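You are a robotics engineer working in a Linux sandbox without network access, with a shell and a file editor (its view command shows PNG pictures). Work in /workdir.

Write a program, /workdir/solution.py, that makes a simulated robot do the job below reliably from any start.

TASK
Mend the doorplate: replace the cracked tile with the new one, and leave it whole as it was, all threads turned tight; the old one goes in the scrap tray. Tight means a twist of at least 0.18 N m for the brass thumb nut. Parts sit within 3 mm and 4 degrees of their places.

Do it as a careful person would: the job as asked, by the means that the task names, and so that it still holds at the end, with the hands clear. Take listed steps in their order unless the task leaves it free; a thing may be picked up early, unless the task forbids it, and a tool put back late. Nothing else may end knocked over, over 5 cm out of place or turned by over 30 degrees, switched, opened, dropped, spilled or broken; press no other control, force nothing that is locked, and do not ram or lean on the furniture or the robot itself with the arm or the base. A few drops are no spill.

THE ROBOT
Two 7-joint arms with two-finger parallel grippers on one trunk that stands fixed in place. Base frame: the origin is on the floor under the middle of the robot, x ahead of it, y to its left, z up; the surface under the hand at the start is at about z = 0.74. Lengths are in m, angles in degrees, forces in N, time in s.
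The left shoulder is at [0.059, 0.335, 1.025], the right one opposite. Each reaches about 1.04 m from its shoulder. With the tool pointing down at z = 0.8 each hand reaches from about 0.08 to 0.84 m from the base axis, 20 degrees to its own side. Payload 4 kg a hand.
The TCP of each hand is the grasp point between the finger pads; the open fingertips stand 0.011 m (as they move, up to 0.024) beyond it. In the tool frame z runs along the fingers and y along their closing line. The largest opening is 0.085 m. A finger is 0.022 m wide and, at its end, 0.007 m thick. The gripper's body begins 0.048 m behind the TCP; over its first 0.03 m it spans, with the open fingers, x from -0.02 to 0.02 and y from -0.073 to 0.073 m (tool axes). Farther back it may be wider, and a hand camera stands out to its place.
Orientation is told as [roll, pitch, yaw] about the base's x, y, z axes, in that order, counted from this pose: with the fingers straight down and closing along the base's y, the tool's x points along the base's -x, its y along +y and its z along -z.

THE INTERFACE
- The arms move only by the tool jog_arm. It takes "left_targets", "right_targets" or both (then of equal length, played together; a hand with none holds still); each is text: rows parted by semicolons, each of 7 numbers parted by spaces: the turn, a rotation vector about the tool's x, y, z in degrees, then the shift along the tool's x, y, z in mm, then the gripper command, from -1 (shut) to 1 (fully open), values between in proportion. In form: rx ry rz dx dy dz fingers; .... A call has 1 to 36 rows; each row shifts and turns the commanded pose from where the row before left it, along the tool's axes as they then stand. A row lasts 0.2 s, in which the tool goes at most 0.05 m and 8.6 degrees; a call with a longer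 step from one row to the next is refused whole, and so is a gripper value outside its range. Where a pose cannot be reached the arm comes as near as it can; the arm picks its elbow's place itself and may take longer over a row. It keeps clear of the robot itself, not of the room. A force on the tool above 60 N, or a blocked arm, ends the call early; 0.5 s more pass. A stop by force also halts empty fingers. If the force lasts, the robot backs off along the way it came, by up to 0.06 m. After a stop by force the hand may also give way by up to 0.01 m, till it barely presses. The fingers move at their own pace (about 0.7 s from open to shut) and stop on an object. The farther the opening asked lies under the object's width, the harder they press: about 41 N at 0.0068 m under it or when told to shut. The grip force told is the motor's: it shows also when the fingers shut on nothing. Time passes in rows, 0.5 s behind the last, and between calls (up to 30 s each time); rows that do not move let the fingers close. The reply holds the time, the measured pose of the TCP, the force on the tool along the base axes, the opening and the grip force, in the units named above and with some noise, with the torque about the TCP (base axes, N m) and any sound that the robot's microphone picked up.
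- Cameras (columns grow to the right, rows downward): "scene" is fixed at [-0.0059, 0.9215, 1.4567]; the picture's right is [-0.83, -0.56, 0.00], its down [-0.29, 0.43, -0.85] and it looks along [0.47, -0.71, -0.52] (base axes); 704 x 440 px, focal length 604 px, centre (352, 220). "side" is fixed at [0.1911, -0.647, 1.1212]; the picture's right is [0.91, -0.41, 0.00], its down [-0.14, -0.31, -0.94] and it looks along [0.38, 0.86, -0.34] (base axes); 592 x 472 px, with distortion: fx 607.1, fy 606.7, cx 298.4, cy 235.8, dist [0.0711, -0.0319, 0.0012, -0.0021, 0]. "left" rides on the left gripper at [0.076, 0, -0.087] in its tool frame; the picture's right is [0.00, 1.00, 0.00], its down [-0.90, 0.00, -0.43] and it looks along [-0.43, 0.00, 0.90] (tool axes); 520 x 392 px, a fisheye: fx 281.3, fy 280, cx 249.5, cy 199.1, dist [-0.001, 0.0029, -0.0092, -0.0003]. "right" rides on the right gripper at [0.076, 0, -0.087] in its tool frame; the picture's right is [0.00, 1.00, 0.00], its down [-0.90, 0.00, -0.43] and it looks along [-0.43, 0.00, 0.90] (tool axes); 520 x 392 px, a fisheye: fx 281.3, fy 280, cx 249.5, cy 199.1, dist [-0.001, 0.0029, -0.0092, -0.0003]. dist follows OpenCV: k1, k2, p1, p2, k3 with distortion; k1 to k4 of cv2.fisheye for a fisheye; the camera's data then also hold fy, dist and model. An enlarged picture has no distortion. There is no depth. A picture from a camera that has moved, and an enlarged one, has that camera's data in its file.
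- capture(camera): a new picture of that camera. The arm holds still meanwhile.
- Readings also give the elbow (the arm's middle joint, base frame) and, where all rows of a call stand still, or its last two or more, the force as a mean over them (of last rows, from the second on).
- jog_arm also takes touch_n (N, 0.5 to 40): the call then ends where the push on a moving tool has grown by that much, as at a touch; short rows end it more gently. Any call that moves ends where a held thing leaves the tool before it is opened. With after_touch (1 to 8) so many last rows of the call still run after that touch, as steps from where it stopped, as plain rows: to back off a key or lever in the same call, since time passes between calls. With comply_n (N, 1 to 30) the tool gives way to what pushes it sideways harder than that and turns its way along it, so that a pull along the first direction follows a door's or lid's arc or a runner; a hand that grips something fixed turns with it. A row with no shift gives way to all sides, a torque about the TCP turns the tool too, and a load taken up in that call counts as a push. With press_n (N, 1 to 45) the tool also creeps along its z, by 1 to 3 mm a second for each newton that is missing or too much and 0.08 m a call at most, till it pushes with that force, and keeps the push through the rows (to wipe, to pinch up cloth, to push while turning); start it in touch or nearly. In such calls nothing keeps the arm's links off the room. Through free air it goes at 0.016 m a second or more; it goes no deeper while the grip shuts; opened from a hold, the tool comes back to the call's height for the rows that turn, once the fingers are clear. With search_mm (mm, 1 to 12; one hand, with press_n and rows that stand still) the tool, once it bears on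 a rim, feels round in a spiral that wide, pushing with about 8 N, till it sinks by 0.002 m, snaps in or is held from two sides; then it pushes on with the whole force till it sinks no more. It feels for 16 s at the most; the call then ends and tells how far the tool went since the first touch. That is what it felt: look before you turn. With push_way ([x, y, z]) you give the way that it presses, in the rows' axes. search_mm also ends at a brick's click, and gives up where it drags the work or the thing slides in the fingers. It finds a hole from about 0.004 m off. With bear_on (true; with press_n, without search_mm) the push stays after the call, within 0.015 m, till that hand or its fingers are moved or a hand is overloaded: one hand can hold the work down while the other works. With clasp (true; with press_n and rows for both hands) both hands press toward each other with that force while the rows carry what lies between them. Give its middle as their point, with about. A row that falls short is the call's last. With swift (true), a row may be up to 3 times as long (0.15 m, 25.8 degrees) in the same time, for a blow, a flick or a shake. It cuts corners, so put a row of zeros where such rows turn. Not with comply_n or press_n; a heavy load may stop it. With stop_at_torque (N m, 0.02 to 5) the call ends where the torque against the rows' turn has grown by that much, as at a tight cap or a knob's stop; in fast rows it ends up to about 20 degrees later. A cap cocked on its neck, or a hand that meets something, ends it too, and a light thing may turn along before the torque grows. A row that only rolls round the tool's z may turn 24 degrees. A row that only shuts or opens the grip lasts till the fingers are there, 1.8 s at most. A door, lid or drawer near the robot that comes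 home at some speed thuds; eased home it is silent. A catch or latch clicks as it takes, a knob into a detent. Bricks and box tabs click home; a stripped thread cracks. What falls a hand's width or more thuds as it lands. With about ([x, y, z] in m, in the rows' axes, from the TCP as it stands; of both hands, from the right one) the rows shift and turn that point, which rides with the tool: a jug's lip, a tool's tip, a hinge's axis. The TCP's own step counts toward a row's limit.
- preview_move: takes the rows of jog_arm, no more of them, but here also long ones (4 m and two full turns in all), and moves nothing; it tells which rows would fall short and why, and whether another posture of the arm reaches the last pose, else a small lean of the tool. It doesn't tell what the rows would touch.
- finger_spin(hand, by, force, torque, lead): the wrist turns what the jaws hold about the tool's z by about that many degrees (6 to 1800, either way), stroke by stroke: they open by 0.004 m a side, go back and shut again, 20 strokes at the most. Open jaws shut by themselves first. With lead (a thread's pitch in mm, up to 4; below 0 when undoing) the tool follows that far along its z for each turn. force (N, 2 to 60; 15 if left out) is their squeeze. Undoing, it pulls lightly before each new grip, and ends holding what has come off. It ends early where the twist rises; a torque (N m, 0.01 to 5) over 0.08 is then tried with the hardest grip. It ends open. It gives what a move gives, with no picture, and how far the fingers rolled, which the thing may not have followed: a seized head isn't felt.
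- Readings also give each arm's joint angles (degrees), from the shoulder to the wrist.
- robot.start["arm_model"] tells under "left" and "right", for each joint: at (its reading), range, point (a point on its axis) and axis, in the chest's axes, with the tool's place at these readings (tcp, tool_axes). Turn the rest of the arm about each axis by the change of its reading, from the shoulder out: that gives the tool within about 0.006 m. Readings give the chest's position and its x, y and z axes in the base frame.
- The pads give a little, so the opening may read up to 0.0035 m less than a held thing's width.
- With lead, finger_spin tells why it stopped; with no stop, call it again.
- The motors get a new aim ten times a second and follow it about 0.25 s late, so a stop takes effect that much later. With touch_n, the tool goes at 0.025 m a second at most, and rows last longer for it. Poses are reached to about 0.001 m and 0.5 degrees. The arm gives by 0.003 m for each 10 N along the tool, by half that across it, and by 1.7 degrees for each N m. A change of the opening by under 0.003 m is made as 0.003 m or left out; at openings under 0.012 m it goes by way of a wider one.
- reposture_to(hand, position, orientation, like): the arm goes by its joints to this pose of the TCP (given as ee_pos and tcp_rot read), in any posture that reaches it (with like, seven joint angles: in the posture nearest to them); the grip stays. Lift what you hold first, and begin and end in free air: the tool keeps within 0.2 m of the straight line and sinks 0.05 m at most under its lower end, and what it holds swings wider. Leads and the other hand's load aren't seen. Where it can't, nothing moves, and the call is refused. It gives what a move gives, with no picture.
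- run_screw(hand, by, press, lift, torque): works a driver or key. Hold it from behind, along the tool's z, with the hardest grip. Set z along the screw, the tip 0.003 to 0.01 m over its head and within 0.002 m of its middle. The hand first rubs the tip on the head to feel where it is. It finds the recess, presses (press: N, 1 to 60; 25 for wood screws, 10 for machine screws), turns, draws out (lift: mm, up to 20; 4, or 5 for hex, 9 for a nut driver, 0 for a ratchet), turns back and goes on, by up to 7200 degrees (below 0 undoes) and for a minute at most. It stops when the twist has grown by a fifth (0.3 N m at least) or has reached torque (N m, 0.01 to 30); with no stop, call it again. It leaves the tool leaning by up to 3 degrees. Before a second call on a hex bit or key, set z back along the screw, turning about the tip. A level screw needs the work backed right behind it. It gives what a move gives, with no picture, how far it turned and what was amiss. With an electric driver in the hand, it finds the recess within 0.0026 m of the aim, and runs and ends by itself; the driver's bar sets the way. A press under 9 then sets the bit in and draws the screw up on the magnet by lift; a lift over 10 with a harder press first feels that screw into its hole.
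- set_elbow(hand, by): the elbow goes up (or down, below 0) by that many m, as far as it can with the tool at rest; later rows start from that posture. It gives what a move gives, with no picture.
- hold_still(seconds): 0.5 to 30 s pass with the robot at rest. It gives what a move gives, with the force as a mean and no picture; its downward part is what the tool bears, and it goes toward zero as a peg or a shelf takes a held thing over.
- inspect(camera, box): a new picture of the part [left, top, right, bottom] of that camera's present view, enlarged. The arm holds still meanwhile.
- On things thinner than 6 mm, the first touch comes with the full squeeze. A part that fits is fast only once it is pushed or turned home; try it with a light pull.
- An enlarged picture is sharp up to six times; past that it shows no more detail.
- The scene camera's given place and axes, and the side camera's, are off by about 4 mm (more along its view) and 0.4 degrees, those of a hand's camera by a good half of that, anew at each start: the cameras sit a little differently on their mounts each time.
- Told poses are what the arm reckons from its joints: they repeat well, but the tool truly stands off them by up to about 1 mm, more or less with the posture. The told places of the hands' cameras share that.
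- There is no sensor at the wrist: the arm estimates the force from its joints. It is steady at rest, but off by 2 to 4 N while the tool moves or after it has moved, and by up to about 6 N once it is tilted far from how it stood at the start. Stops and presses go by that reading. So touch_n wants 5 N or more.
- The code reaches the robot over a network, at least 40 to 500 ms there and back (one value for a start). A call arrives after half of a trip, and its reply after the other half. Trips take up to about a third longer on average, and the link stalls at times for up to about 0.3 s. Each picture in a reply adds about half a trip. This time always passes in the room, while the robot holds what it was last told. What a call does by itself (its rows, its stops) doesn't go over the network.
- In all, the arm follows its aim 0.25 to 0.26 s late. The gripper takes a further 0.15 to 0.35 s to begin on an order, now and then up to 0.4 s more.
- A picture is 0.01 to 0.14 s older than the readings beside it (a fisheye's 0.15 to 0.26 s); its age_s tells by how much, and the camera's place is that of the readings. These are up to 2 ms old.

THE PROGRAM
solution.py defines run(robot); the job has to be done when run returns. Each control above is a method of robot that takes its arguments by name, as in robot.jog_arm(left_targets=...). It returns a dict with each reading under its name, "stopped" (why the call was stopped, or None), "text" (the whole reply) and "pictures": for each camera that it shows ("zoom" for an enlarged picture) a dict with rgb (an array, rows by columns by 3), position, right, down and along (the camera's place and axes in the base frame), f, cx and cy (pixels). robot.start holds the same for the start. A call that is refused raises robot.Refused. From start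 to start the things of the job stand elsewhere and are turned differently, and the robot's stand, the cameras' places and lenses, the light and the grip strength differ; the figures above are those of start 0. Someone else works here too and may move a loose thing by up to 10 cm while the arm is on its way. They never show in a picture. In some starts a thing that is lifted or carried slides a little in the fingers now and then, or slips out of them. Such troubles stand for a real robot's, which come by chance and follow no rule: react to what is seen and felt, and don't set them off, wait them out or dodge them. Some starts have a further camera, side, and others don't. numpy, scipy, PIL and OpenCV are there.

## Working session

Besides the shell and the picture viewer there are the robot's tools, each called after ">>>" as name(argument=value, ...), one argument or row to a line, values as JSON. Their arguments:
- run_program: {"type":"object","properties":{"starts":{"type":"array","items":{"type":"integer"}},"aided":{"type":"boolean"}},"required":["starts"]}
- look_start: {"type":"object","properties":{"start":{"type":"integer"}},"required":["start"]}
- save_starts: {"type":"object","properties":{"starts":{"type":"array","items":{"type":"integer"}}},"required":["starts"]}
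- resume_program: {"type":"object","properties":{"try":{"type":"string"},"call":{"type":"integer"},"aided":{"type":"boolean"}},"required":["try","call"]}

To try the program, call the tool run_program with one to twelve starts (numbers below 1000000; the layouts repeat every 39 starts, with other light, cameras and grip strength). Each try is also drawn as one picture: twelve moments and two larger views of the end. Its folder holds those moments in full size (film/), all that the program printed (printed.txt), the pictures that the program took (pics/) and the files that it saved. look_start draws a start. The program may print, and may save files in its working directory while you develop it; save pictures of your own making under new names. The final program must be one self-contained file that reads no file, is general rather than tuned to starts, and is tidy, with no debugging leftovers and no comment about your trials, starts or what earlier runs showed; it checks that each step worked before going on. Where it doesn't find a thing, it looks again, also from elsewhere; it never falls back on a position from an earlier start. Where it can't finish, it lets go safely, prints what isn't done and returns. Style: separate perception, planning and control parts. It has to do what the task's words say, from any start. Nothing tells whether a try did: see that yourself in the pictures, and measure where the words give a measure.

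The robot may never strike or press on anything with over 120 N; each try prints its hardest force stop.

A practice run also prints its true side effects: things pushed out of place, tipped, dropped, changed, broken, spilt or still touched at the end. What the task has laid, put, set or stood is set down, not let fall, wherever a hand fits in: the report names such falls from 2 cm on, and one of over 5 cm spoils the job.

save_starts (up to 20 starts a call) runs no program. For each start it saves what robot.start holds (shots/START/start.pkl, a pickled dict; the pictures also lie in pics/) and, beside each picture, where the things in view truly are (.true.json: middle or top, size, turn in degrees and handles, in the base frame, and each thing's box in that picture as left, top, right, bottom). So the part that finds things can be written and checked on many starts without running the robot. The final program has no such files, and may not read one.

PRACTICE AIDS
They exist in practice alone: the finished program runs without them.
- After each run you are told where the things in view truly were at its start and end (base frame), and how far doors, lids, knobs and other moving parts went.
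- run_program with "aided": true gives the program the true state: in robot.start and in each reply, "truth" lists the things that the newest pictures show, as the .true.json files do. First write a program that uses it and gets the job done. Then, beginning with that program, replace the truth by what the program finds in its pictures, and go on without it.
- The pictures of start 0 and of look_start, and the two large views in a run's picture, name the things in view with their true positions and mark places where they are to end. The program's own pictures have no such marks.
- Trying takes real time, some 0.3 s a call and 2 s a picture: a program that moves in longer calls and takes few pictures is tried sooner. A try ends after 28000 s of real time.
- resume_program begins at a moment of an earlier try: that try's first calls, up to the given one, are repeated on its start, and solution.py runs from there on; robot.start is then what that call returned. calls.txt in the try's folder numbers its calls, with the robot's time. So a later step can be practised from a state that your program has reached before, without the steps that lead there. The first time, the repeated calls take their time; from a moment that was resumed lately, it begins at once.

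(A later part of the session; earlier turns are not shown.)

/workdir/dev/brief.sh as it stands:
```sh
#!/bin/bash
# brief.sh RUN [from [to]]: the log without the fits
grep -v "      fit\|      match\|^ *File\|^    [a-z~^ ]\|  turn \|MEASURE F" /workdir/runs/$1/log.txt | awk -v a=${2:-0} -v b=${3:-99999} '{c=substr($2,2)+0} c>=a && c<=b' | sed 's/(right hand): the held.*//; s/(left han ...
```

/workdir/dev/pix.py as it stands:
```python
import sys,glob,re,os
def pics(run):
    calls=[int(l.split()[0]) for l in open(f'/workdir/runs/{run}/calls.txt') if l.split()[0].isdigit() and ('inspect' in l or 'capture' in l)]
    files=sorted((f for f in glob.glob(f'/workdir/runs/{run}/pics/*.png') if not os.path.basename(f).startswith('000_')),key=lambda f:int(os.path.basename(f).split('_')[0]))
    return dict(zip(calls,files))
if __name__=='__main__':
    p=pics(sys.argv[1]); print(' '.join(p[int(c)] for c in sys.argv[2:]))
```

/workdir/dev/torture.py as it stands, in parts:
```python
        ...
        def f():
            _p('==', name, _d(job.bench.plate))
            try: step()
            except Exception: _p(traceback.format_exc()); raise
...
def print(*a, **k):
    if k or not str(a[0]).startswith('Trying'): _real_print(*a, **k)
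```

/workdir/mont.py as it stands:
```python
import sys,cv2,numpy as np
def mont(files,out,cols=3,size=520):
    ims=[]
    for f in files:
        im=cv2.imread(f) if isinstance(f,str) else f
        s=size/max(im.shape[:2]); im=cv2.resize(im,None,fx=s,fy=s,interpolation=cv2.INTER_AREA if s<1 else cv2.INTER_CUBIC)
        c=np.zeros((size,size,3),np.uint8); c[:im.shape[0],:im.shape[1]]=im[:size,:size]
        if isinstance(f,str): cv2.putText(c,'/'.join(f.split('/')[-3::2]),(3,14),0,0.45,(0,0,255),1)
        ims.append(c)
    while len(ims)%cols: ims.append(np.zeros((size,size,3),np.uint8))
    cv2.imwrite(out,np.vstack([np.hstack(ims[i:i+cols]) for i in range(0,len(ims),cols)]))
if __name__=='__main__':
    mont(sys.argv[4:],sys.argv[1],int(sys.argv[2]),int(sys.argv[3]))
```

>>> run_program(
  starts=[17,0,8,18,21,1,19,22,5,9,30],
  aided=true,
)

```text
start 17: the program ran to its end; ended at 476 s after 297 calls; force stops 0; side effects: none; picture: runs/032_start17/film.png
truly, at the start (base frame, m): doorplate back middle [0.542, 0.039, 0.762], turned -134.0 degrees; new tile middle [0.624, -0.214, 0.754], turned 76.0 degrees; number five tile middle [0.576, 0.075, 0.758], turned -134.0 degrees; number three tile middle [0.508, 0.004, 0.758], turned -134.0 degrees; tile frame middle [0.542, 0.039, 0.769], turned -134.0 degrees; brass thumb nut middle [0.605, 0.105, 0.78], turned -134.0 degrees; brass thumb nut middle [0.478, -0.026, 0.78], turned -134.0 degrees; cracked tile middle [0.542, 0.039, 0.758], turned -134.0 degrees; scrap tray top [0.667, 0.311, 0.744], turned -81.0 degrees; tile board middle [0.673, -0.297, 0.748], turned -90.0 degrees; scrap tray middle [0.667, 0.311, 0.752], turned -81.0 degrees; doorplate leaflet middle [0.857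, 0.077, 0.873], turned -86.0 degrees
truly, at the end (base frame, m): doorplate back middle [0.326, 0.198, 0.762], turned 153.0 degrees; new tile middle [0.65, -0.195, 0.754], turned 44.0 degrees; number five tile middle [0.369, 0.176, 0.758], turned 153.0 degrees; number three tile middle [0.282, 0.22, 0.758], turned 153.0 degrees; tile frame middle [0.326, 0.198, 0.769], turned 153.0 degrees; brass thumb nut middle [0.633, -0.111, 0.747], turned 65.0 degrees; brass thumb nut middle [0.245, 0.239, 0.78], turned 153.0 degrees; cracked tile middle [0.325, 0.198, 0.758], turned 153.0 degrees; scrap tray top [0.667, 0.311, 0.744], turned -81.0 degrees; green plaque middle [0.221, -0.7, 0.957], turned -180.0 degrees; scrap tray middle [0.667, 0.311, 0.752], turned -81.0 degrees; tile board middle [0.673, -0.297, 0.748], turned -90.0 degrees
Stopped because the left thumb nut could not be brought to its place. Not done: nut drops, taking off the right thumb nut, taking off the frame, frame drops, putting the cracked tile in the scrap tray, tile drops.
sim 476 s, real 863 s, tucks 1

start 0: the program ran to its end; ended at 1618 s after 874 calls; force stops 0; side effects: none; picture: runs/032_start0/film.png
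truly, at the start (base frame, m): doorplate back middle [0.53, 0.012, 0.762], turned -91.0 degrees; new tile middle [0.483, -0.213, 0.752], turned -20.0 degrees; number five tile middle [0.53, 0.061, 0.758], turned -91.0 degrees; number three tile middle [0.529, -0.037, 0.758], turned -91.0 degrees; tile frame middle [0.53, 0.012, 0.769], turned -91.0 degrees; brass thumb nut middle [0.531, 0.103, 0.78], turned -91.0 degrees; brass thumb nut middle [0.528, -0.079, 0.78], turned -91.0 degrees; cracked tile middle [0.53, 0.012, 0.758], turned -91.0 degrees; scrap tray top [0.561, 0.283, 0.744], turned -79.0 degrees; scrap tray middle [0.561, 0.283, 0.752], turned -79.0 degrees; tile board middle [0.584, -0.306, 0.748], turned -93.0 degrees; doorplate leaflet middle [0.794, 0.101, 0.873], turned -86.0 degrees
truly, at the end (base frame, m): doorplate back middle [0.528, 0.014, 0.762], turned -89.0 degrees; new tile middle [0.386, -0.119, 0.746], turned -118.0 degrees; number five tile middle [0.527, 0.064, 0.758], turned -90.0 degrees; number three tile middle [0.528, -0.035, 0.758], turned -89.0 degrees; tile frame middle [0.361, 0.047, 0.744], turned -90.0 degrees; brass thumb nut middle [0.43, 0.061, 0.747], turned 151.0 degrees; brass thumb nut middle [0.431, -0.072, 0.747], turned 180.0 degrees; cracked tile middle [0.561, 0.281, 0.75], turned -91.0 degrees; scrap tray top [0.561, 0.283, 0.744], turned -79.0 degrees; scrap tray middle [0.561, 0.283, 0.752], turned -79.0 degrees; tile board middle [0.584, -0.306, 0.748], turned -93.0 degrees; green plaque middle [0.121, -0.7, 0.957], turned -180.0 degrees
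The doorplate is mended.
sim 1618 s, real 1952 s, tucks 2

start 8: the program ran to its end; ended at 1121 s after 709 calls; force stops 0; side effects: none; picture: runs/032_start8/film.png
truly, at the start (base frame, m): doorplate back middle [0.568, -0.002, 0.762], turned -92.0 degrees; new tile middle [0.651, -0.203, 0.754], turned 51.0 degrees; number five tile middle [0.569, 0.047, 0.758], turned -92.0 degrees; number three tile middle [0.566, -0.051, 0.758], turned -92.0 degrees; tile frame middle [0.568, -0.002, 0.769], turned -92.0 degrees; brass thumb nut middle [0.571, 0.089, 0.78], turned -92.0 degrees; brass thumb nut middle [0.565, -0.093, 0.78], turned -92.0 degrees; cracked tile middle [0.568, -0.002, 0.758], turned -92.0 degrees; scrap tray top [0.635, 0.268, 0.744], turned -84.0 degrees; scrap tray middle [0.635, 0.268, 0.752], turned -84.0 degrees; tile board middle [0.673, -0.347, 0.748], turned -90.0 degrees; doorplate leaflet middle [0.879, 0.04, 0.873], turned -93.0 degrees
truly, at the end (base frame, m): doorplate back middle [0.566, -0.002, 0.762], turned -90.0 degrees; new tile middle [0.459, -0.002, 0.746], turned -87.0 degrees; number five tile middle [0.566, 0.048, 0.758], turned -90.0 degrees; number three tile middle [0.565, -0.051, 0.758], turned -90.0 degrees; tile frame middle [0.687, -0.038, 0.744], turned -97.0 degrees; brass thumb nut middle [0.471, 0.07, 0.747], turned 174.0 degrees; brass thumb nut middle [0.471, -0.098, 0.747], turned 178.0 degrees; cracked tile middle [0.636, 0.266, 0.75], turned -91.0 degrees; scrap tray top [0.635, 0.268, 0.744], turned -84.0 degrees; scrap tray middle [0.635, 0.268, 0.752], turned -84.0 degrees; green plaque middle [0.221, -0.75, 0.957], turned -180.0 degrees; tile board middle [0.673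, -0.347, 0.748], turned -90.0 degrees
The doorplate is mended.
sim 1121 s, real 1491 s, tucks 2

start 18: the program ran to its end; ended at 4474 s after 2287 calls; force stops 0; side effects: none; picture: runs/032_start18/film.png
truly, at the start (base frame, m): doorplate back middle [0.579, -0.13, 0.762], turned -96.0 degrees; new tile middle [0.564, -0.358, 0.752], turned -139.0 degrees; number five tile middle [0.584, -0.081, 0.758], turned -96.0 degrees; number three tile middle [0.574, -0.179, 0.758], turned -96.0 degrees; tile frame middle [0.579, -0.13, 0.769], turned -96.0 degrees; brass thumb nut middle [0.589, -0.04, 0.78], turned -96.0 degrees; brass thumb nut middle [0.569, -0.221, 0.78], turned -96.0 degrees; cracked tile middle [0.579, -0.13, 0.758], turned -96.0 degrees; scrap tray top [0.648, 0.133, 0.744], turned -104.0 degrees; scrap tray middle [0.648, 0.133, 0.752], turned -104.0 degrees; tile board middle [0.673, -0.447, 0.748], turned -90.0 degrees; doorplate leaflet middle [0.893, -0.049, 0.873], turned -80.0 degrees
truly, at the end (base frame, m): doorplate back middle [0.582, -0.131, 0.762], turned -95.0 degrees; new tile middle [0.646, -0.175, 0.765], turned -91.0 degrees; number five tile middle [0.587, -0.081, 0.758], turned -95.0 degrees; number three tile middle [0.579, -0.179, 0.758], turned -95.0 degrees; tile frame middle [0.435, -0.046, 0.744], turned -89.0 degrees; brass thumb nut middle [0.507, -0.021, 0.747], turned -138.0 degrees; brass thumb nut middle [0.484, -0.203, 0.747], turned 173.0 degrees; cracked tile middle [0.647, 0.133, 0.75], turned -95.0 degrees; scrap tray top [0.648, 0.133, 0.744], turned -104.0 degrees
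Stopped because the new tile could not be brought to its place. Not done: tile drops.
sim 4473 s, real 5342 s, tucks 57

start 21: the program ran to its end; ended at 1213 s after 675 calls; force stops 0; side effects: none; picture: runs/032_start21/film.png
truly, at the start (base frame, m): doorplate back middle [0.398, -0.084, 0.762], turned -81.0 degrees; new tile middle [0.478, -0.349, 0.754], turned 33.0 degrees; number five tile middle [0.391, -0.036, 0.758], turned -81.0 degrees; number three tile middle [0.406, -0.133, 0.758], turned -81.0 degrees; tile frame middle [0.398, -0.084, 0.769], turned -81.0 degrees; brass thumb nut middle [0.385, 0.006, 0.78], turned -81.0 degrees; brass thumb nut middle [0.412, -0.174, 0.78], turned -81.0 degrees; cracked tile middle [0.398, -0.084, 0.758], turned -81.0 degrees; scrap tray top [0.543, 0.185, 0.744], turned -84.0 degrees; scrap tray middle [0.543, 0.185, 0.752], turned -84.0 degrees; doorplate leaflet middle [0.746, -0.004, 0.873], turned -93.0 degrees; tile board middle [0.564, -0.413, 0.748], turned -100.0 degrees
truly, at the end (base frame, m): doorplate back middle [0.397, -0.083, 0.762], turned -80.0 degrees; new tile middle [0.385, 0.12, 0.746], turned -77.0 degrees; number five tile middle [0.388, -0.034, 0.758], turned -80.0 degrees; number three tile middle [0.406, -0.13, 0.758], turned -80.0 degrees; tile frame middle [0.277, 0.0, 0.744], turned -83.0 degrees; brass thumb nut middle [0.506, -0.132, 0.747], turned 170.0 degrees; brass thumb nut middle [0.312, -0.144, 0.747], turned -173.0 degrees; cracked tile middle [0.543, 0.184, 0.75], turned -80.0 degrees; scrap tray top [0.543, 0.185, 0.744], turned -84.0 degrees; tile board middle [0.564, -0.413, 0.748], turned -100.0 degrees; scrap tray middle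 [0.543, 0.185, 0.752], turned -84.0 degrees
The doorplate is mended.
sim 1213 s, real 1540 s, tucks 0

start 1: the program ran to its end; ended at 1196 s after 658 calls; force stops 0; side effects: none; picture: runs/032_start1/film.png
truly, at the start (base frame, m): doorplate back middle [0.711, -0.111, 0.762], turned -27.0 degrees; new tile middle [0.934, -0.142, 0.754], turned 155.0 degrees; number five tile middle [0.668, -0.089, 0.758], turned -27.0 degrees; number three tile middle [0.755, -0.134, 0.758], turned -27.0 degrees; tile frame middle [0.711, -0.111, 0.769], turned -27.0 degrees; brass thumb nut middle [0.63, -0.07, 0.78], turned -27.0 degrees; brass thumb nut middle [0.792, -0.153, 0.78], turned -27.0 degrees; cracked tile middle [0.711, -0.111, 0.758], turned -27.0 degrees; scrap tray top [0.601, 0.183, 0.744], turned -45.0 degrees; scrap tray middle [0.601, 0.183, 0.752], turned -45.0 degrees
truly, at the end (base frame, m): doorplate back middle [0.638, -0.138, 0.762], turned -25.0 degrees; new tile middle [0.934, -0.142, 0.754], turned 155.0 degrees; number five tile middle [0.594, -0.117, 0.758], turned -25.0 degrees; number three tile middle [0.683, -0.159, 0.758], turned -25.0 degrees; tile frame middle [0.638, -0.138, 0.769], turned -25.0 degrees; brass thumb nut middle [0.579, -0.005, 0.747], turned -79.0 degrees; brass thumb nut middle [0.721, -0.177, 0.78], turned -25.0 degrees; cracked tile middle [0.638, -0.138, 0.758], turned -25.0 degrees; scrap tray top [0.601, 0.183, 0.744], turned -45.0 degrees; scrap tray middle [0.601, 0.183, 0.752], turned -45.0 degrees
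Stopped because the left thumb nut could not be brought to its place. Not done: nut drops, taking off the right thumb nut, taking off the frame, frame drops, putting the cracked tile in the scrap tray, tile drops.
sim 1196 s, real 1676 s, tucks 3

start 19: the program ran to its end; ended at 2129 s after 1057 calls; force stops 0; side effects: none; picture: runs/032_start19/film.png
truly, at the start (base frame, m): doorplate back middle [0.674, -0.106, 0.762], turned -70.0 degrees; new tile middle [0.693, -0.397, 0.754], turned -65.0 degrees; number five tile middle [0.658, -0.06, 0.758], turned -70.0 degrees; number three tile middle [0.691, -0.152, 0.758], turned -70.0 degrees; tile frame middle [0.674, -0.106, 0.769], turned -70.0 degrees; brass thumb nut middle [0.643, -0.02, 0.78], turned -70.0 degrees; brass thumb nut middle [0.706, -0.191, 0.78], turned -70.0 degrees; cracked tile middle [0.674, -0.106, 0.758], turned -70.0 degrees; scrap tray top [0.701, 0.161, 0.744], turned -121.0 degrees; scrap tray middle [0.701, 0.161, 0.752], turned -121.0 degrees; tile board middle [0.716, -0.454, 0.748], turned -90.0 degrees
truly, at the end (base frame, m): doorplate back middle [0.672, -0.107, 0.762], turned -67.0 degrees; new tile middle [0.519, 0.026, 0.746], turned -38.0 degrees; number five tile middle [0.653, -0.061, 0.758], turned -67.0 degrees; number three tile middle [0.691, -0.152, 0.758], turned -67.0 degrees; tile frame middle [0.494, -0.105, 0.744], turned -56.0 degrees; brass thumb nut middle [0.554, -0.044, 0.747], turned -156.0 degrees; brass thumb nut middle [0.613, -0.202, 0.747], turned -159.0 degrees; cracked tile middle [0.703, 0.16, 0.75], turned -37.0 degrees; scrap tray top [0.701, 0.161, 0.744], turned -121.0 degrees
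The doorplate is mended.
sim 2129 s, real 2570 s, tucks 24

start 22: the program ran to its end; ended at 1705 s after 890 calls; force stops 0; side effects: none; picture: runs/032_start22/film.png
truly, at the start (base frame, m): doorplate back middle [0.547, -0.023, 0.762], turned -89.0 degrees; new tile middle [0.475, -0.301, 0.752], turned 89.0 degrees; number five tile middle [0.547, 0.026, 0.758], turned -89.0 degrees; number three tile middle [0.548, -0.072, 0.758], turned -89.0 degrees; tile frame middle [0.547, -0.023, 0.769], turned -89.0 degrees; brass thumb nut middle [0.546, 0.068, 0.78], turned -89.0 degrees; brass thumb nut middle [0.549, -0.114, 0.78], turned -89.0 degrees; cracked tile middle [0.547, -0.023, 0.758], turned -89.0 degrees; scrap tray top [0.546, 0.263, 0.744], turned -106.0 degrees; scrap tray middle [0.546, 0.263, 0.752], turned -106.0 degrees; tile board middle [0.584, -0.371, 0.748], turned -90.0 degrees; doorplate leaflet middle [0.771, 0.036, 0.873], turned -99.0 degrees
truly, at the end (base frame, m): doorplate back middle [0.546, -0.023, 0.762], turned -87.0 degrees; new tile middle [0.403, -0.167, 0.746], turned -123.0 degrees; number five tile middle [0.544, 0.026, 0.758], turned -87.0 degrees; number three tile middle [0.548, -0.072, 0.758], turned -87.0 degrees; tile frame middle [0.38, 0.014, 0.744], turned -93.0 degrees; brass thumb nut middle [0.451, 0.061, 0.747], turned 24.0 degrees; brass thumb nut middle [0.452, -0.118, 0.747], turned -178.0 degrees; cracked tile middle [0.545, 0.263, 0.75], turned -87.0 degrees; scrap tray top [0.546, 0.263, 0.744], turned -106.0 degrees; scrap tray middle [0.546, 0.263, 0.752], turned -106.0 degrees; tile board middle [0.584, -0.371, 0.748], turned -90.0 degrees
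The doorplate is mended.
sim 1705 s, real 2063 s, tucks 2

start 5: the program ran to its end; ended at 1262 s after 799 calls; force stops 0; side effects: none; picture: runs/032_start5/film.png
truly, at the start (base frame, m): doorplate back middle [0.548, -0.117, 0.762], turned -114.0 degrees; new tile middle [0.538, -0.378, 0.752], turned -77.0 degrees; number five tile middle [0.567, -0.072, 0.758], turned -114.0 degrees; number three tile middle [0.528, -0.162, 0.758], turned -114.0 degrees; tile frame middle [0.548, -0.117, 0.769], turned -114.0 degrees; brass thumb nut middle [0.584, -0.034, 0.78], turned -114.0 degrees; brass thumb nut middle [0.511, -0.2, 0.78], turned -114.0 degrees; cracked tile middle [0.548, -0.117, 0.758], turned -114.0 degrees; scrap tray top [0.595, 0.159, 0.744], turned -86.0 degrees; tile board middle [0.631, -0.463, 0.748], turned -99.0 degrees; scrap tray middle [0.595, 0.159, 0.752], turned -86.0 degrees; doorplate leaflet middle [0.776, -0.076, 0.873], turned -88.0 degrees
truly, at the end (base frame, m): doorplate back middle [0.547, -0.119, 0.762], turned -111.0 degrees; new tile middle [0.44, -0.296, 0.746], turned -106.0 degrees; number five tile middle [0.566, -0.073, 0.758], turned -111.0 degrees; number three tile middle [0.53, -0.166, 0.758], turned -111.0 degrees; tile frame middle [0.366, -0.08, 0.744], turned -108.0 degrees; brass thumb nut middle [0.426, -0.139, 0.747], turned 124.0 degrees; brass thumb nut middle [0.414, -0.201, 0.747], turned 173.0 degrees; cracked tile middle [0.596, 0.158, 0.75], turned -111.0 degrees; scrap tray top [0.595, 0.159, 0.744], turned -86.0 degrees; scrap tray middle [0.595, 0.159, 0.752], turned -86.0 degrees; tile board middle [0.631, -0.463, 0.748], turned -99.0 degrees
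The doorplate is mended.
sim 1262 s, real 1735 s, tucks 20

start 9: the program ran to its end; ended at 1192 s after 679 calls; force stops 0; side effects: none; picture: runs/032_start9/film.png
truly, at the start (base frame, m): doorplate back middle [0.384, -0.018, 0.762], turned -87.0 degrees; new tile middle [0.569, -0.301, 0.754], turned -50.0 degrees; number five tile middle [0.381, 0.031, 0.758], turned -87.0 degrees; number three tile middle [0.386, -0.066, 0.758], turned -87.0 degrees; tile frame middle [0.384, -0.018, 0.769], turned -87.0 degrees; brass thumb nut middle [0.379, 0.073, 0.78], turned -87.0 degrees; brass thumb nut middle [0.389, -0.108, 0.78], turned -87.0 degrees; cracked tile middle [0.384, -0.018, 0.758], turned -87.0 degrees; scrap tray top [0.536, 0.265, 0.744], turned -113.0 degrees; tile board middle [0.573, -0.347, 0.748], turned -90.0 degrees; scrap tray middle [0.536, 0.265, 0.752], turned -113.0 degrees; doorplate leaflet middle [0.795, 0.043, 0.873], turned -83.0 degrees
truly, at the end (base frame, m): doorplate back middle [0.381, -0.016, 0.762], turned -84.0 degrees; new tile middle [0.479, 0.091, 0.746], turned -81.0 degrees; number five tile middle [0.375, 0.033, 0.758], turned -84.0 degrees; number three tile middle [0.387, -0.065, 0.758], turned -83.0 degrees; tile frame middle [0.564, -0.018, 0.744], turned -98.0 degrees; brass thumb nut middle [0.491, 0.018, 0.747], turned 38.0 degrees; brass thumb nut middle [0.479, -0.065, 0.747], turned -176.0 degrees; cracked tile middle [0.536, 0.265, 0.75], turned -84.0 degrees; scrap tray top [0.536, 0.265, 0.744], turned -113.0 degrees; scrap tray middle [0.536, 0.265, 0.752], turned -113.0 degrees; tile board middle [0.573, -0.347, 0.748], turned -90.0 degrees
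The doorplate is mended.
sim 1192 s, real 1547 s, tucks 1

start 30: the program ran to its end; ended at 1979 s after 1161 calls; force stops 0; side effects: none; picture: runs/032_start30/film.png
truly, at the start (base frame, m): doorplate back middle [0.693, -0.151, 0.762], turned -45.0 degrees; new tile middle [0.917, -0.163, 0.754], turned 103.0 degrees; number five tile middle [0.658, -0.116, 0.758], turned -45.0 degrees; number three tile middle [0.728, -0.185, 0.758], turned -45.0 degrees; tile frame middle [0.693, -0.151, 0.769], turned -45.0 degrees; brass thumb nut middle [0.629, -0.087, 0.78], turned -45.0 degrees; brass thumb nut middle [0.758, -0.215, 0.78], turned -45.0 degrees; cracked tile middle [0.693, -0.151, 0.758], turned -45.0 degrees; scrap tray top [0.594, 0.202, 0.744], turned -47.0 degrees; scrap tray middle [0.594, 0.202, 0.752], turned -47.0 degrees; doorplate leaflet middle [0.888, 0.145, 0.873], turned -45.0 degrees
truly, at the end (base frame, m): doorplate back middle [0.656, -0.152, 0.762], turned -43.0 degrees; new tile middle [0.537, 0.029, 0.746], turned -42.0 degrees; number five tile middle [0.619, -0.118, 0.758], turned -43.0 degrees; number three tile middle [0.692, -0.185, 0.758], turned -43.0 degrees; tile frame middle [0.71, -0.087, 0.744], turned -40.0 degrees; brass thumb nut middle [0.5, -0.03, 0.747], turned -128.0 degrees; brass thumb nut middle [0.741, -0.331, 0.747], turned -120.0 degrees; cracked tile middle [0.594, 0.202, 0.75], turned -43.0 degrees; scrap tray top [0.594, 0.202, 0.744], turned -47.0 degrees; scrap tray middle [0.594, 0.202, 0.752], turned -47.0 degrees
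The doorplate is mended.
sim 1978 s, real 2508 s, tucks 22
```

```bash
cd /workdir; dev/brief.sh 032_start17 95 300 | cut -c1-200 | head -70
```

```text
 216.0 c95 shut left thumb nut w24.0 f39 [528.6 159.1 769.3] y-111.5 t[ 0.2 -0.1]
 222.0 c99 FORCED DROP left thumb nut [597.4 120.2 793.1] y-119.3 t[0.2 0.1]
 247.9 c121 TRI 1 0.91 from mid [604.2 105.5 787.2] low 779.2 up[ 0.3 -0.3 10. ] foot y-119.3 t[1.5 1.8] TRUTH brass t err [-0.8 0.5 1.2] tilt 0
 247.9 c121 see left thumb nut mid [604.5 104.7 786.6] low 779.1 foot y-119.3 TRUTH brass t err [-0.5 -0.3 0.6] tilt 0
 247.9 c121 RECOVERED from: the left thumb nut was dropped for practice
 247.9 c121 GRASP left thumb nut right steps 0 effort 0.0 awk 1.6 twist 22 w25 hand [604.5 104.7 809.2] y-119.3
 255.7 c124 see left thumb nut mid [604.5 104.7 786.5] low 779.0 foot y-119.3 TRUTH brass t err [-0.5 -0.3 0.5] tilt 0
 261.9 c128 feel right short 0.1 xy[0.4 0.7] F[-0.3 0.4 0.7] w35.2 j[ 30 71 -36 33 34 81 12]
 263.7 c129 shut left thumb nut w24.0 f36 [604.7 105.4 809.2] y-119.2 t[ 0.1 -0. ]
 264.8 c130 parking mid [529.4 159.2 747.1] low 739.6 foot y-119.1 hand [529.4 159.2 769.7] y-119.1 t[-0. 0.]
 267.1 c133 hold [ -0.2 0.5 -30. ] y-0.0 t[0.3 3.8]
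 272.2 c138 feel right short 45.2 xy[-0.2 0. ] F[ 0.8 -0.2 -1.7] w24.0 touch j[ 39 72 -36 33 34 85 4]
 273.3 c139 parking mid [409.4 219.2 747.1] low 739.6 foot y-119.2 hand [409.4 219.2 769.7] y-119.2 t[-0. 0.]
 276.0 c142 hold [ -1. 0.4 -29.7] y0.0 t[0.1 7.6]
 281.0 c147 feel right short 44.9 xy[-0.3 -0.6] F[ 0.9 0.4 -1.9] w24.0 touch j[ 50 70 -34 35 31 87 -7]
 282.2 c148 parking mid [397.4 87.2 747.1] low 739.6 foot y-118.9 hand [397.4 87.2 769.7] y-118.9 t[-0. 0.]
 284.9 c151 hold [ -1.4 0.5 -29.4] y0.1 t[-0.7 11. ]
 289.9 c156 feel right short 44.8 xy[-0.3 0.6] F[-0.3 0.8 -0.8] w24.0 touch j[ 37 58 -34 69 31 73 -11]
 291.0 c157 parking mid [397.4 -92.8 747.1] low 739.6 foot y-119.1 hand [397.4 -92.8 769.7] y-119.1 t[-0. 0.]
 293.7 c160 hold [ -2.1 -0.1 -28.4] y0.1 t[-1.4 14.5]
 298.8 c165 feel right short 43.6 xy[0.1 0.1] F[ 1.1 0.8 -2. ] w24.0 touch j[ 19 47 -33 96 32 62 -6]
 300.1 c166 parking mid [ 457.4 -212.8 747.1] low 739.6 foot y-119.3 hand [ 457.4 -212.8 769.7] y-119.3 t[-0. 0.]
 302.9 c169 hold [ -1.3 -0. -26.8] y0.1 t[-1.5 18.4]
 307.7 c174 feel right short 44.9 xy[-0.6 -0.5] F[ 0.6 1.2 -2.8] w24.0 touch j[ 7 47 -30 96 36 64 6]
 308.9 c175 parking mid [ 421.4 -308.8 747.1] low 739.6 foot y-119.4 hand [ 421.4 -308.8 769.7] y-119.4 t[-0. 0.]
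 311.3 c178 hold [ -1.7 0.1 -26.1] y0.0 t[-1.3 21.8]
 316.1 c183 feel right short 45.3 xy[-0.2 -1.1] F[-1.1 1.1 -2.2] w24.0 touch j[ -1 43 -27 107 39 59 10]
 317.4 c184 parking mid [ 505.4 -332.8 747.1] low 739.6 foot y-119.6 hand [ 505.4 -332.8 769.7] y-119.6 t[-0. 0.]
 319.7 c187 hold [ -2.4 0.2 -25.7] y-0.1 t[-1. 25.1]
 324.6 c192 feel right short 45.2 xy[-0.2 -0.2] F[ 1.6 0. -3.6] w24.0 touch j[ -1 50 -24 89 38 69 20]
 325.7 c193 parking mid [589.4 -44.8 747.1] low 739.6 foot y-119.7 hand [589.4 -44.8 769.7] y-119.7 t[-0. 0.]
 329.1 c196 hold [ -2.4 0.2 -25.7] y-0.1 t[-1. 25.1]
 334.4 c201 feel right short 47.5 xy[1. 1.1] F[-0.4 -1. -0.6] w24.0 touch j[ 32 79 -20 17 32 108 23]
 338.0 c204 parking mid [685.4 -80.8 747.1] low 739.6 foot y-119.7 hand [685.4 -80.8 769.7] y-119.7 t[-0. 0.]
 340.2 c207 hold [ -2.4 0.2 -25.7] y-0.1 t[-1. 25.1]
 343.4 c210 BLOCKED the right hand cannot reach its goal ('j[ 28 84 -18 3 33 114 35]', '[640.7 -93.8 812.6] y-119.6 t[-22.3 11.6]', 'aim', '[689.1 -72.9 798.9] y-119.6 t[
 351.9 c213 rest right j[ -2 -5 -1 121 0 63 2]
 351.9 c213 RECOVERED from: the right hand cannot reach its goal
 351.9 c213 parking mid [ 505.4 -140.8 747.1] low 739.6 foot y-179.8 hand [ 505.4 -140.8 769.7] y-179.8 t[-0. 0.]
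 359.4 c219 hold [ -2.4 0.2 -25.7] y-0.1 t[-1. 25.1]
 364.5 c224 feel right short 45.2 xy[-0.2 -0.1] F[ 0.4 -1.7 -2.9] w24.0 touch j[ 16 57 -5 65 -3 82 -18]
 365.6 c225 parking mid [685.4 -80.8 747.1] low 739.6 foot y179.8 hand [685.4 -80.8 769.7] y179.8 t[-0. 0.]
 368.1 c228 hold [ -2.4 0.2 -25.7] y-0.1 t[-1. 25.1]
 371.2 c231 BLOCKED the right hand cannot reach its goal ('j[ 18 84 -3 2 -4 118 -20]', '[ 622.9 -108.3 815.3] y179.9 t[-1. 25.4]', 'aim', '[694.1 -80.2 798.9] y180.0 t[-1
 377.7 c234 rest right j[ 1 -5 2 121 0 64 1]
 377.7 c234 RECOVERED from: the right hand cannot reach its goal
 377.7 c234 parking mid [361.4 -8.8 747.1] low 739.6 foot y180.0 hand [361.4 -8.8 769.7] y180.0 t[-0. 0.]
 385.7 c242 hold [ -2.4 0.2 -25.7] y-0.1 t[-1. 25.1]
 388.4 c245 BLOCKED the right hand cannot reach its goal ('j[ 30 49 -12 85 -5 63 -36]', '[381.1 -4. 803.5] y179.8 t[ 0.5 21.3]', 'aim', '[370.1 -8.2 798.9] y-179.9 t[-1.1
 395.1 c248 rest right j[ 4 -4 5 121 0 64 1]
 395.1 c248 RECOVERED from: the right hand cannot reach its goal
 395.1 c248 parking mid [361.4 -8.8 747.1] low 739.6 foot y-179.9 hand [361.4 -8.8 769.7] y-179.9 t[-0. 0.]
 401.3 c254 hold [ -2.4 0.2 -25.7] y-0.1 t[-1. 25.1]
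 407.9 c260 feel right short 41.9 xy[5.8 2.7] F[ 2.6 -0.2 -3.6] w24.0 touch j[ 30 50 -12 83 -6 66 -35]
 409.3 c261 parking mid [349.4 159.2 747.1] low 739.6 foot y-179.7 hand [349.4 159.2 769.7] y-179.7 t[-0. 0.]
 411.9 c264 hold [ -2.4 0.2 -25.7] y-0.1 t[-1. 25.1]
 414.7 c267 BLOCKED the right hand cannot reach its goal ('j[ 44 63 -12 53 -8 81 -48]', '[364. 162.3 804.1] y-179.6 t[-0.3 24.5]', 'aim', '[358.1 159.9 798.9] y-179.7 t[-
 424.3 c270 rest right j[ 4 -5 5 121 0 64 1]
 424.3 c270 RECOVERED from: the right hand cannot reach its goal
 424.3 c270 parking mid [685.4 -80.8 747.1] low 739.6 foot y-179.8 hand [685.4 -80.8 769.7] y-179.8 t[-0. 0.]
 429.2 c274 hold [ -2.4 0.2 -25.7] y-0.1 t[-1. 25.1]
 432.3 c277 BLOCKED the right hand cannot reach its goal ('j[ 18 83 -3 4 -4 117 -20]', '[ 624.4 -110.2 814.5] y-179.9 t[-1.4 25. ]', 'aim', '[694.1 -80.1 798.9] y-179.7 t
 438.4 c280 rest right j[ 1 -4 3 121 0 64 1]
 438.4 c280 RECOVERED from: the right hand cannot reach its goal
 438.4 c280 Traceback (most recent call last):
 438.4 c280 parking mid [685.4 -80.8 747.1] low 739.6 foot y-179.9 hand [685.4 -80.8 769.7] y-179.9 t[-0. 0.]
 443.3 c284 hold [ -2.4 0.2 -25.7] y-0.1 t[-1. 25.1]
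 446.4 c287 BLOCKED the right hand cannot reach its goal ('j[ 18 82 -3 7 -4 116 -20]', '[ 624.1 -109.4 814.9] y-179.8 t[-1.2 24.9]', 'aim', '[694.1 -80.2 798.9] y-179.8 t
 452.1 c288 feel right short 18.4 xy[-70.2 -29.2] F[-0.6 -1.7 3.3] w24.0 j[ 18 83 -3 13 -4 108 -19]
 472.9 c294 rest right j[ 2 -4 3 121 0 64 1]
```

```bash
cd /workdir; grep -n "FORCED\|DONE DROP" runs/032_start1/log.txt | cut -c1-110; c=$(grep FORCED runs/032_start1/log.txt | tail -1 | awk '{print substr($2,2)}'); dev/brief.sh 032_start1 $c 2000 | grep -v "  hold\| rest " | cut -c1-175 | head -48
```

```text
121: 236.3 c110 FORCED DROP left thumb nut [555.7 -79.  793.8] y-81.4 t[ 0.4 -0.2]
983: 465.4 c247 DONE DROP left thumb nut in 248 s newtile:z754/t0 numberf:z758/t0 numbert:z758/t0 tilefra:z769
1013: 485.9 c259 FORCED DROP left thumb nut [562.6 -65.3 793.9] y-40.3 t[-0.1  0.2]
 485.9 c259 FORCED DROP left thumb nut [562.6 -65.3 793.9] y-40.3 t[-0.1 0.2]
 557.4 c311 TRI 5 0.74 from mid [591.7 -20.7 747.3] low 739.8 up[ 0. -0. -10.] foot y-12.5 t[-0. -0.] TRUTH brass t err [0.7 0.3 0.3] tilt 180
 557.4 c311 see left thumb nut mid [591.3 -20.7 748.6] low 741.1 up[ 0. -0. -10.] foot y142.4 TRUTH brass t err [0.3 0.3 1.6] tilt 180
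 557.4 c311 RECOVERED from: the left thumb nut was dropped for practice
 557.4 c311 GRASP left thumb nut right steps 2 effort 0.0 awk 0.1 twist 68 w25 hand [593.3 -36.1 765.9] y-82.6 t[54.5 7.1]
 567.4 c312 ELBOW right jog_arm [ 417.9 -518.1 1140.8]
 568.3 c313 ELBOW right jog_arm [ 424.1 -517.8 1120.9]
 569.5 c314 ELBOW right hold_still [ 424.1 -517.8 1120.9]
 569.5 c315 see left thumb nut mid [591.7 -21.6 748.5] low 741.0 up[ 0. -0. -10.] foot y142.4 TRUTH brass t err [ 0.7 -0.6 1.5] tilt 180
 570.7 c316 ELBOW right jog_arm [ 417.9 -516.9 1141.9]
 571.6 c317 ELBOW right jog_arm [ 424.2 -506. 1141.9]
 572.7 c318 ELBOW right jog_arm [ 432. -506.9 1109.9]
 576.3 c319 ELBOW right jog_arm [ 439. -494.2 1102.9]
 577.8 c320 ELBOW right jog_arm [ 439. -494.9 1103. ]
 577.8 c320 feel right short 6.0 xy[ 0.9 -6.1] F[ 0.5 1.2 -0.9] w35.3 touch j[-22 80 -55 77 0 43 98]
 579.1 c321 ELBOW right jog_arm [ 433.2 -504.9 1109.9]
 580.3 c322 ELBOW right jog_arm [ 422.9 -505.9 1143.1]
 581.5 c323 ELBOW right hold_still [ 424.2 -506. 1142.8]
 584.1 c325 ELBOW right jog_arm [ 406.1 -503.1 1190.9]
 614.3 c341 TRI 6 0.68 from mid [591.9 -21.2 748.4] low 740.9 up[ 0. -0. -10.] foot y142.4 t[-0. -0.] TRUTH brass t err [ 0.9 -0.2 1.4] tilt 180
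 614.3 c341 see left thumb nut mid [591.2 -20.7 748.7] low 741.2 up[ 0. -0. -10.] foot y142.4 TRUTH brass t err [0.2 0.3 1.7] tilt 180
 614.3 c341 RECOVERED from: the fingers met something on their way down to the left thumb nut
 614.3 c341 GRASP left thumb nut right steps 2 effort 0.0 awk 0.1 twist 70 w25 hand [578.9 -11.2 766.1] y142.4 t[-33.6 -43.6]
 626.3 c345 see left thumb nut mid [590. -20.8 748.6] low 741.1 up[ 0. -0. -10.] foot y142.4 TRUTH brass t err [-1. 0.2 1.6] tilt 180
 634.6 c349 feel right short 0.3 xy[ 0.6 -0.3] F[-0.4 -0.8 -1.4] w35.3 j[ 79 74 45 79 17 44 -110]
 636.6 c350 shut left thumb nut w24.8 f24 [577.9 -11.3 766.3] y142.0 t[-33.7 -43.6]
 639.1 c351 parking mid [579. -3.4 752.2] low 739.7 up[ 3.7 -9.3 -0. ] foot y112.0 t[0. 0.] hand [572.5 12.6 767.7] y-68.0 t[-32.4 -13.1]
 651.2 c355 feel right short 7.9 xy[ 0.5 -0. ] F[ 0.4 -1.5 -1. ] w24.8 touch j[48 71 -2 46 33 83 52]
 656.1 c360 see left thumb nut mid [577.3 -5.4 752.4] low 739.9 up[ 3.8 -9.3 0. ] foot y112.3 TRUTH brass t err [-0.7 0.6 0.4] tilt 90
 656.1 c360 GRASP left thumb nut right steps 1 effort 0.0 awk 0.2 twist 82 w25 hand [585.1 -24.4 764.7] y-67.7 t[50.9 20.8]
 676.5 c371 see left thumb nut mid [578.1 -6.4 752.7] low 740.2 up[ 3.8 -9.3 0. ] foot y112.3 TRUTH brass t err [ 0.1 -0.4 0.7] tilt 90
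 685.1 c376 feel right short 5.1 xy[ 2.7 -5.1] F[-1.3 1.2 -0.5] w35.7 touch j[ -7 76 -32 61 -23 66 119]
 716.9 c394 TRI 7 0.73 from mid [578.2 -6.3 752.8] low 740.3 up[ 3.8 -9.3 0. ] foot y112.2 t[-0. -0.] TRUTH brass t err [ 0.2 -0.3 0.8] tilt 90
 716.9 c394 see left thumb nut mid [577.3 -5.7 753.4] low 740.9 up[ 3.7 -9.3 0. ] foot y111.8 t[-0. -0.] TRUTH brass t err [-0.7 0.3 1.4] tilt 90
 716.9 c394 RECOVERED from: the fingers met something on their way down to the left thumb nut
 716.9 c394 GRASP left thumb nut right steps 2 effort 0.0 awk 0.0 twist 11 w15 hand [577.3 -5.7 770.4] y-158.2 t[-0. -0.]
 726.6 c397 see left thumb nut mid [577.9 -6.2 753.7] low 741.2 up[ 3.5 -9.4 0. ] foot y110.7 t[0. 0.] TRUTH brass t err [-0.1 -0.2 1.7] tilt 90
 732.7 c399 feel right short -0.0 xy[ 0.8 -0.7] F[ 0.5 -0.7 -0.1] w25.6 j[ 32 56 0 68 0 56 -11]
 734.5 c400 shut left thumb nut w15.1 f30 [578.6 -6.9 770.8] y-159.3 t[0.3 0. ]
 737.0 c401 parking mid [579. -3.4 752.2] low 739.7 up[ 3.5 -9.4 0. ] foot y110.7 t[ 0. -0.] hand [579. -3.4 769.2] y-159.3 t[ 0. -0.]
 745.0 c405 feel right short 7.5 xy[ 0.6 -0.5] F[ 0. -0.1 -0.6] w15.1 touch j[ 32 57 0 67 0 56 -11]
 749.5 c410 see left thumb nut mid [578.3 -4.5 752.3] low 739.8 up[ 3.4 -9.4 0. ] foot y109.8 TRUTH brass t err [-0.7 -0.5 0.3] tilt 90
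 749.5 c410 GRASP left thumb nut right steps 2 effort 0.0 awk 0.0 twist 13 w15 hand [578.3 -4.5 769.2] y-160.2
 753.5 c413 see left thumb nut mid [578.4 -4.6 752.4] low 739.9 up[ 3.3 -9.4 0. ] foot y109.5 TRUTH brass t err [-0.6 -0.6 0.4] tilt 90
 759.5 c415 feel right short -0.3 xy[-0.4 0.3] F[-0.8 -0.5 -1.5] w24.8 j[ 32 57 0 67 0 56 -13]
 761.5 c416 shut left thumb nut w15.1 f28 [577.9 -4.4 768.9] y-160.8 t[-0.5 -0.1]
 764.4 c417 parking mid [579. -3.4 752.2] low 739.7 up[ 3.3 -9.4 0. ] foot y109.2 hand [579. -3.4 769.2] y-160.8 t[-0. 0.]
 770.9 c420 feel right short 6.0 xy[0.2 0.2] F[-0.3 -1.2 0.8] w15.1 touch j[ 32 57 0 67 0 56 -13]
```

```bash
cd /workdir; grep -n "FORCED\|DONE DROP" runs/032_start18/log.txt | cut -c1-110 | tail -5; c=$(grep FORCED runs/032_start18/log.txt | tail -1 | awk '{print substr($2,2)}'); dev/brief.sh 032_start18 $c 3000 | grep -v "  hold\| rest " | cut -c1-175 | head -32
```

```text
3760:2050.2 c950 FORCED DROP new tile [ 560.9 -157.9  793.1] y-94.7 t[-0.  -0.2]
3785:2088.5 c975 DONE DROP new tile in 88 s newtile:z746/t0 numberf:z758/t0 numbert:z758/t0 tilefra:z744/t0 br
3791:2107.8 c985 FORCED DROP new tile [ 647.1 -193.1  793.4] y-90.4 t[0.3 0.3]
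3813:2148.4 c1008 DONE DROP new tile in 60 s newtile:z746/t0 numberf:z758/t0 numbert:z758/t0 tilefra:z744/t0 b
3819:2168.1 c1018 FORCED DROP new tile [ 614.2 -167.7  793.8] y-102.4 t[-0.  -0.1]
2168.1 c1018 FORCED DROP new tile [ 614.2 -167.7 793.8] y-102.4 t[-0. -0.1]
2247.0 c1072 TRI 24 0.70 from mid [ 582.2 -131.9 751.7] low 744.1 up[ 0.3 -0.2 -10. ] foot y-95.1 t[-1.1 -1.8] TRUTH number err [ 4.2 47.1 -6.3] tilt 0
2247.0 c1072 see new tile mid [ 582. -132.2 747.2] low 740.7 up[ 0. 0. -10.] foot y-94.9 TRUTH number err [ 4. 46.8 -10.8] tilt 0
2247.0 c1072 RECOVERED from: the new tile was dropped for practice
2247.0 c1072 GRASP new tile right steps 2 effort 0.0 awk 47.3 twist 65 w50 hand [ 581.1 -143.1 763.9] y-94.9 t[54.8 -4.7]
2254.6 c1073 ELBOW right jog_arm [ 343.9 -608. 1162.9]
2255.8 c1074 ELBOW right jog_arm [ 351.1 -610.9 1140. ]
2257.2 c1075 ELBOW right hold_still [ 351.1 -610.9 1140. ]
2260.1 c1077 ELBOW right jog_arm [ 321.2 -598.8 1216. ]
2294.1 c1093 TRI 25 0.65 from mid [ 582.2 -133.3 749. ] low 740.9 up[ -0. -0.7 -10. ] foot y-95.1 t[-4.1 0.2] TRUTH number err [ 4.2 45.7 -9. ] tilt 0
2294.1 c1093 see new tile mid [ 582.3 -132.2 748. ] low 741.5 up[ -0. -0. -10.] foot y85.0 TRUTH number err [ 4.3 46.8 -10. ] tilt 0
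2294.1 c1093 GRASP new tile right steps 2 effort 0.0 awk 48.0 twist 65 w50 hand [ 581.4 -143.1 764.6] y-95.0 t[54.8 -4.8]
2312.2 c1101 ELBOW right jog_arm [ 373.1 -476.1 1266. ]
2313.4 c1102 ELBOW right jog_arm [ 374.1 -493.1 1252.8]
2314.6 c1103 ELBOW right jog_arm [ 385.2 -500.7 1229.9]
2316.0 c1104 ELBOW right hold_still [ 385. -500. 1230.9]
2350.4 c1121 TRI 26 0.66 from mid [ 582. -133.7 749.2] low 741.1 up[ -0. -0.7 -10. ] foot y84.9 t[-4.2 0.2] TRUTH number err [ 4. 45.3 -8.8] tilt 0
2350.4 c1121 see new tile mid [ 582.3 -132.2 747.8] low 741.3 up[ 0. 0. -10.] foot y-94.9 TRUTH number err [ 4.3 46.8 -10.2] tilt 0
2350.4 c1121 GRASP new tile right steps 2 effort 0.0 awk 47.9 twist 65 w50 hand [ 581.3 -143.2 764.4] y-94.9 t[54.8 -4.7]
2367.8 c1128 ELBOW right jog_arm [ 374. -492.2 1253. ]
2368.9 c1129 ELBOW right jog_arm [ 386. -495. 1233.]
2370.4 c1130 ELBOW right hold_still [ 386. -495. 1233.]
2404.0 c1147 TRI 27 0.66 from mid [ 582.1 -133.5 749.1] low 740.9 up[ -0. -0.7 -10. ] foot y-95.2 t[-4.2 0. ] TRUTH number err [ 4.1 45.5 -8.9] tilt 0
2404.0 c1147 see new tile mid [ 582.2 -132.1 747.4] low 740.9 up[ -0. -0. -10.] foot y85.1 TRUTH number err [ 4.2 46.9 -10.6] tilt 0
2404.0 c1147 GRASP new tile right steps 2 effort 0.0 awk 47.5 twist 65 w50 hand [ 581.2 -143. 764. ] y-94.9 t[54.8 -4.7]
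2422.1 c1155 ELBOW right jog_arm [ 371.8 -477. 1265.7]
2423.2 c1156 ELBOW right jog_arm [ 373.8 -494. 1252.1]
2424.7 c1157 ELBOW right jog_arm [ 385.9 -497.8 1231. ]
2426.1 c1158 ELBOW right hold_still [ 385.9 -497.8 1231. ]
2459.4 c1175 TRI 28 0.68 from mid [ 582.2 -133.6 749.2] low 741.0 up[ -0. -0.7 -10. ] foot y84.9 t[-4.2 0.2] TRUTH number err [ 4.2 45.4 -8.8] tilt 0
2459.4 c1175 see new tile mid [ 582.2 -132.3 747.2] low 740.7 up[ -0. -0. -10.] foot y85.2 TRUTH number err [ 4.2 46.7 -10.8] tilt 0
2475.1 c1181 ELBOW right jog_arm [ 379.1 -478.9 1255. ]
```

```bash
cd /workdir; awk '{c=substr($2,2)+0} c>=1018 && c<=1066' runs/032_start18/log.txt | grep "match" | cut -c1-150; python3 - <<'EOF'
import sys,os; sys.path.insert(0,'dev')
from pix import pics
p=pics('032_start18'); f=[v for k,v in p.items() if 1018<=k<=1066 and 'right' in v]; print([k for k,v in p.items() if 1018<=k<=1066 and 'right' in v])
os.system('python3 mont.py pics/m1.png 3 480 '+' '.join(f[:3]))
EOF
```

```text
2179.9 c1027       match new tile r0.20 0.60[ 580.  -183.4] 0.54[590.  -77.7] 0.32[ 574.2 -159.1] 0.31[ 584.2 -132. ]
2179.9 c1027       match new tile r0.20 0.58[ 577.1 -179.1] 0.56[587.1 -80.6] 0.35[ 575.7 -156.3] 0.31[ 584.2 -120.6]
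2179.9 c1027       match new tile r0.20 0.48[ 575.7 -174.9] 0.47[584.2 -83.4] 0.41[ 577.1 -137.7] 0.27[ 581.4 -106.3]
2199.0 c1040       match new tile r0.20 0.56[ 568.5 -182. ] 0.51[580.  -76.3] 0.30[ 578.5 -144.9] 0.30[608.5 -80.6]
2199.0 c1040       match new tile r0.20 0.54[ 578.5 -179.1] 0.47[587.1 -80.6] 0.34[ 587.1 -142. ] 0.28[ 591.4 -110.6]
2199.0 c1040       match new tile r0.20 0.44[ 587.1 -177.7] 0.38[597.1 -83.4] 0.31[ 592.8 -142. ] 0.25[ 594.2 -106.3]
2218.2 c1053       match new tile r0.20 0.47[ 577.1 -176.3] 0.29[587.1 -72. ] 0.26[ 438.5 -124.9] 0.21[ 558.5 -224.9]
2218.2 c1053       match new tile r0.20 0.46[ 578.5 -180.6] 0.28[ 447.1 -132. ] 0.25[587.1 -82. ] 0.25[ 582.8 -149.1]
2218.2 c1053       match new tile r0.20 0.38[ 580.  -184.9] 0.29[ 585.7 -157.7] 0.28[ 458.5 -139.1] 0.26[ 811.4 -166.3]
[1027, 1040, 1053]
```

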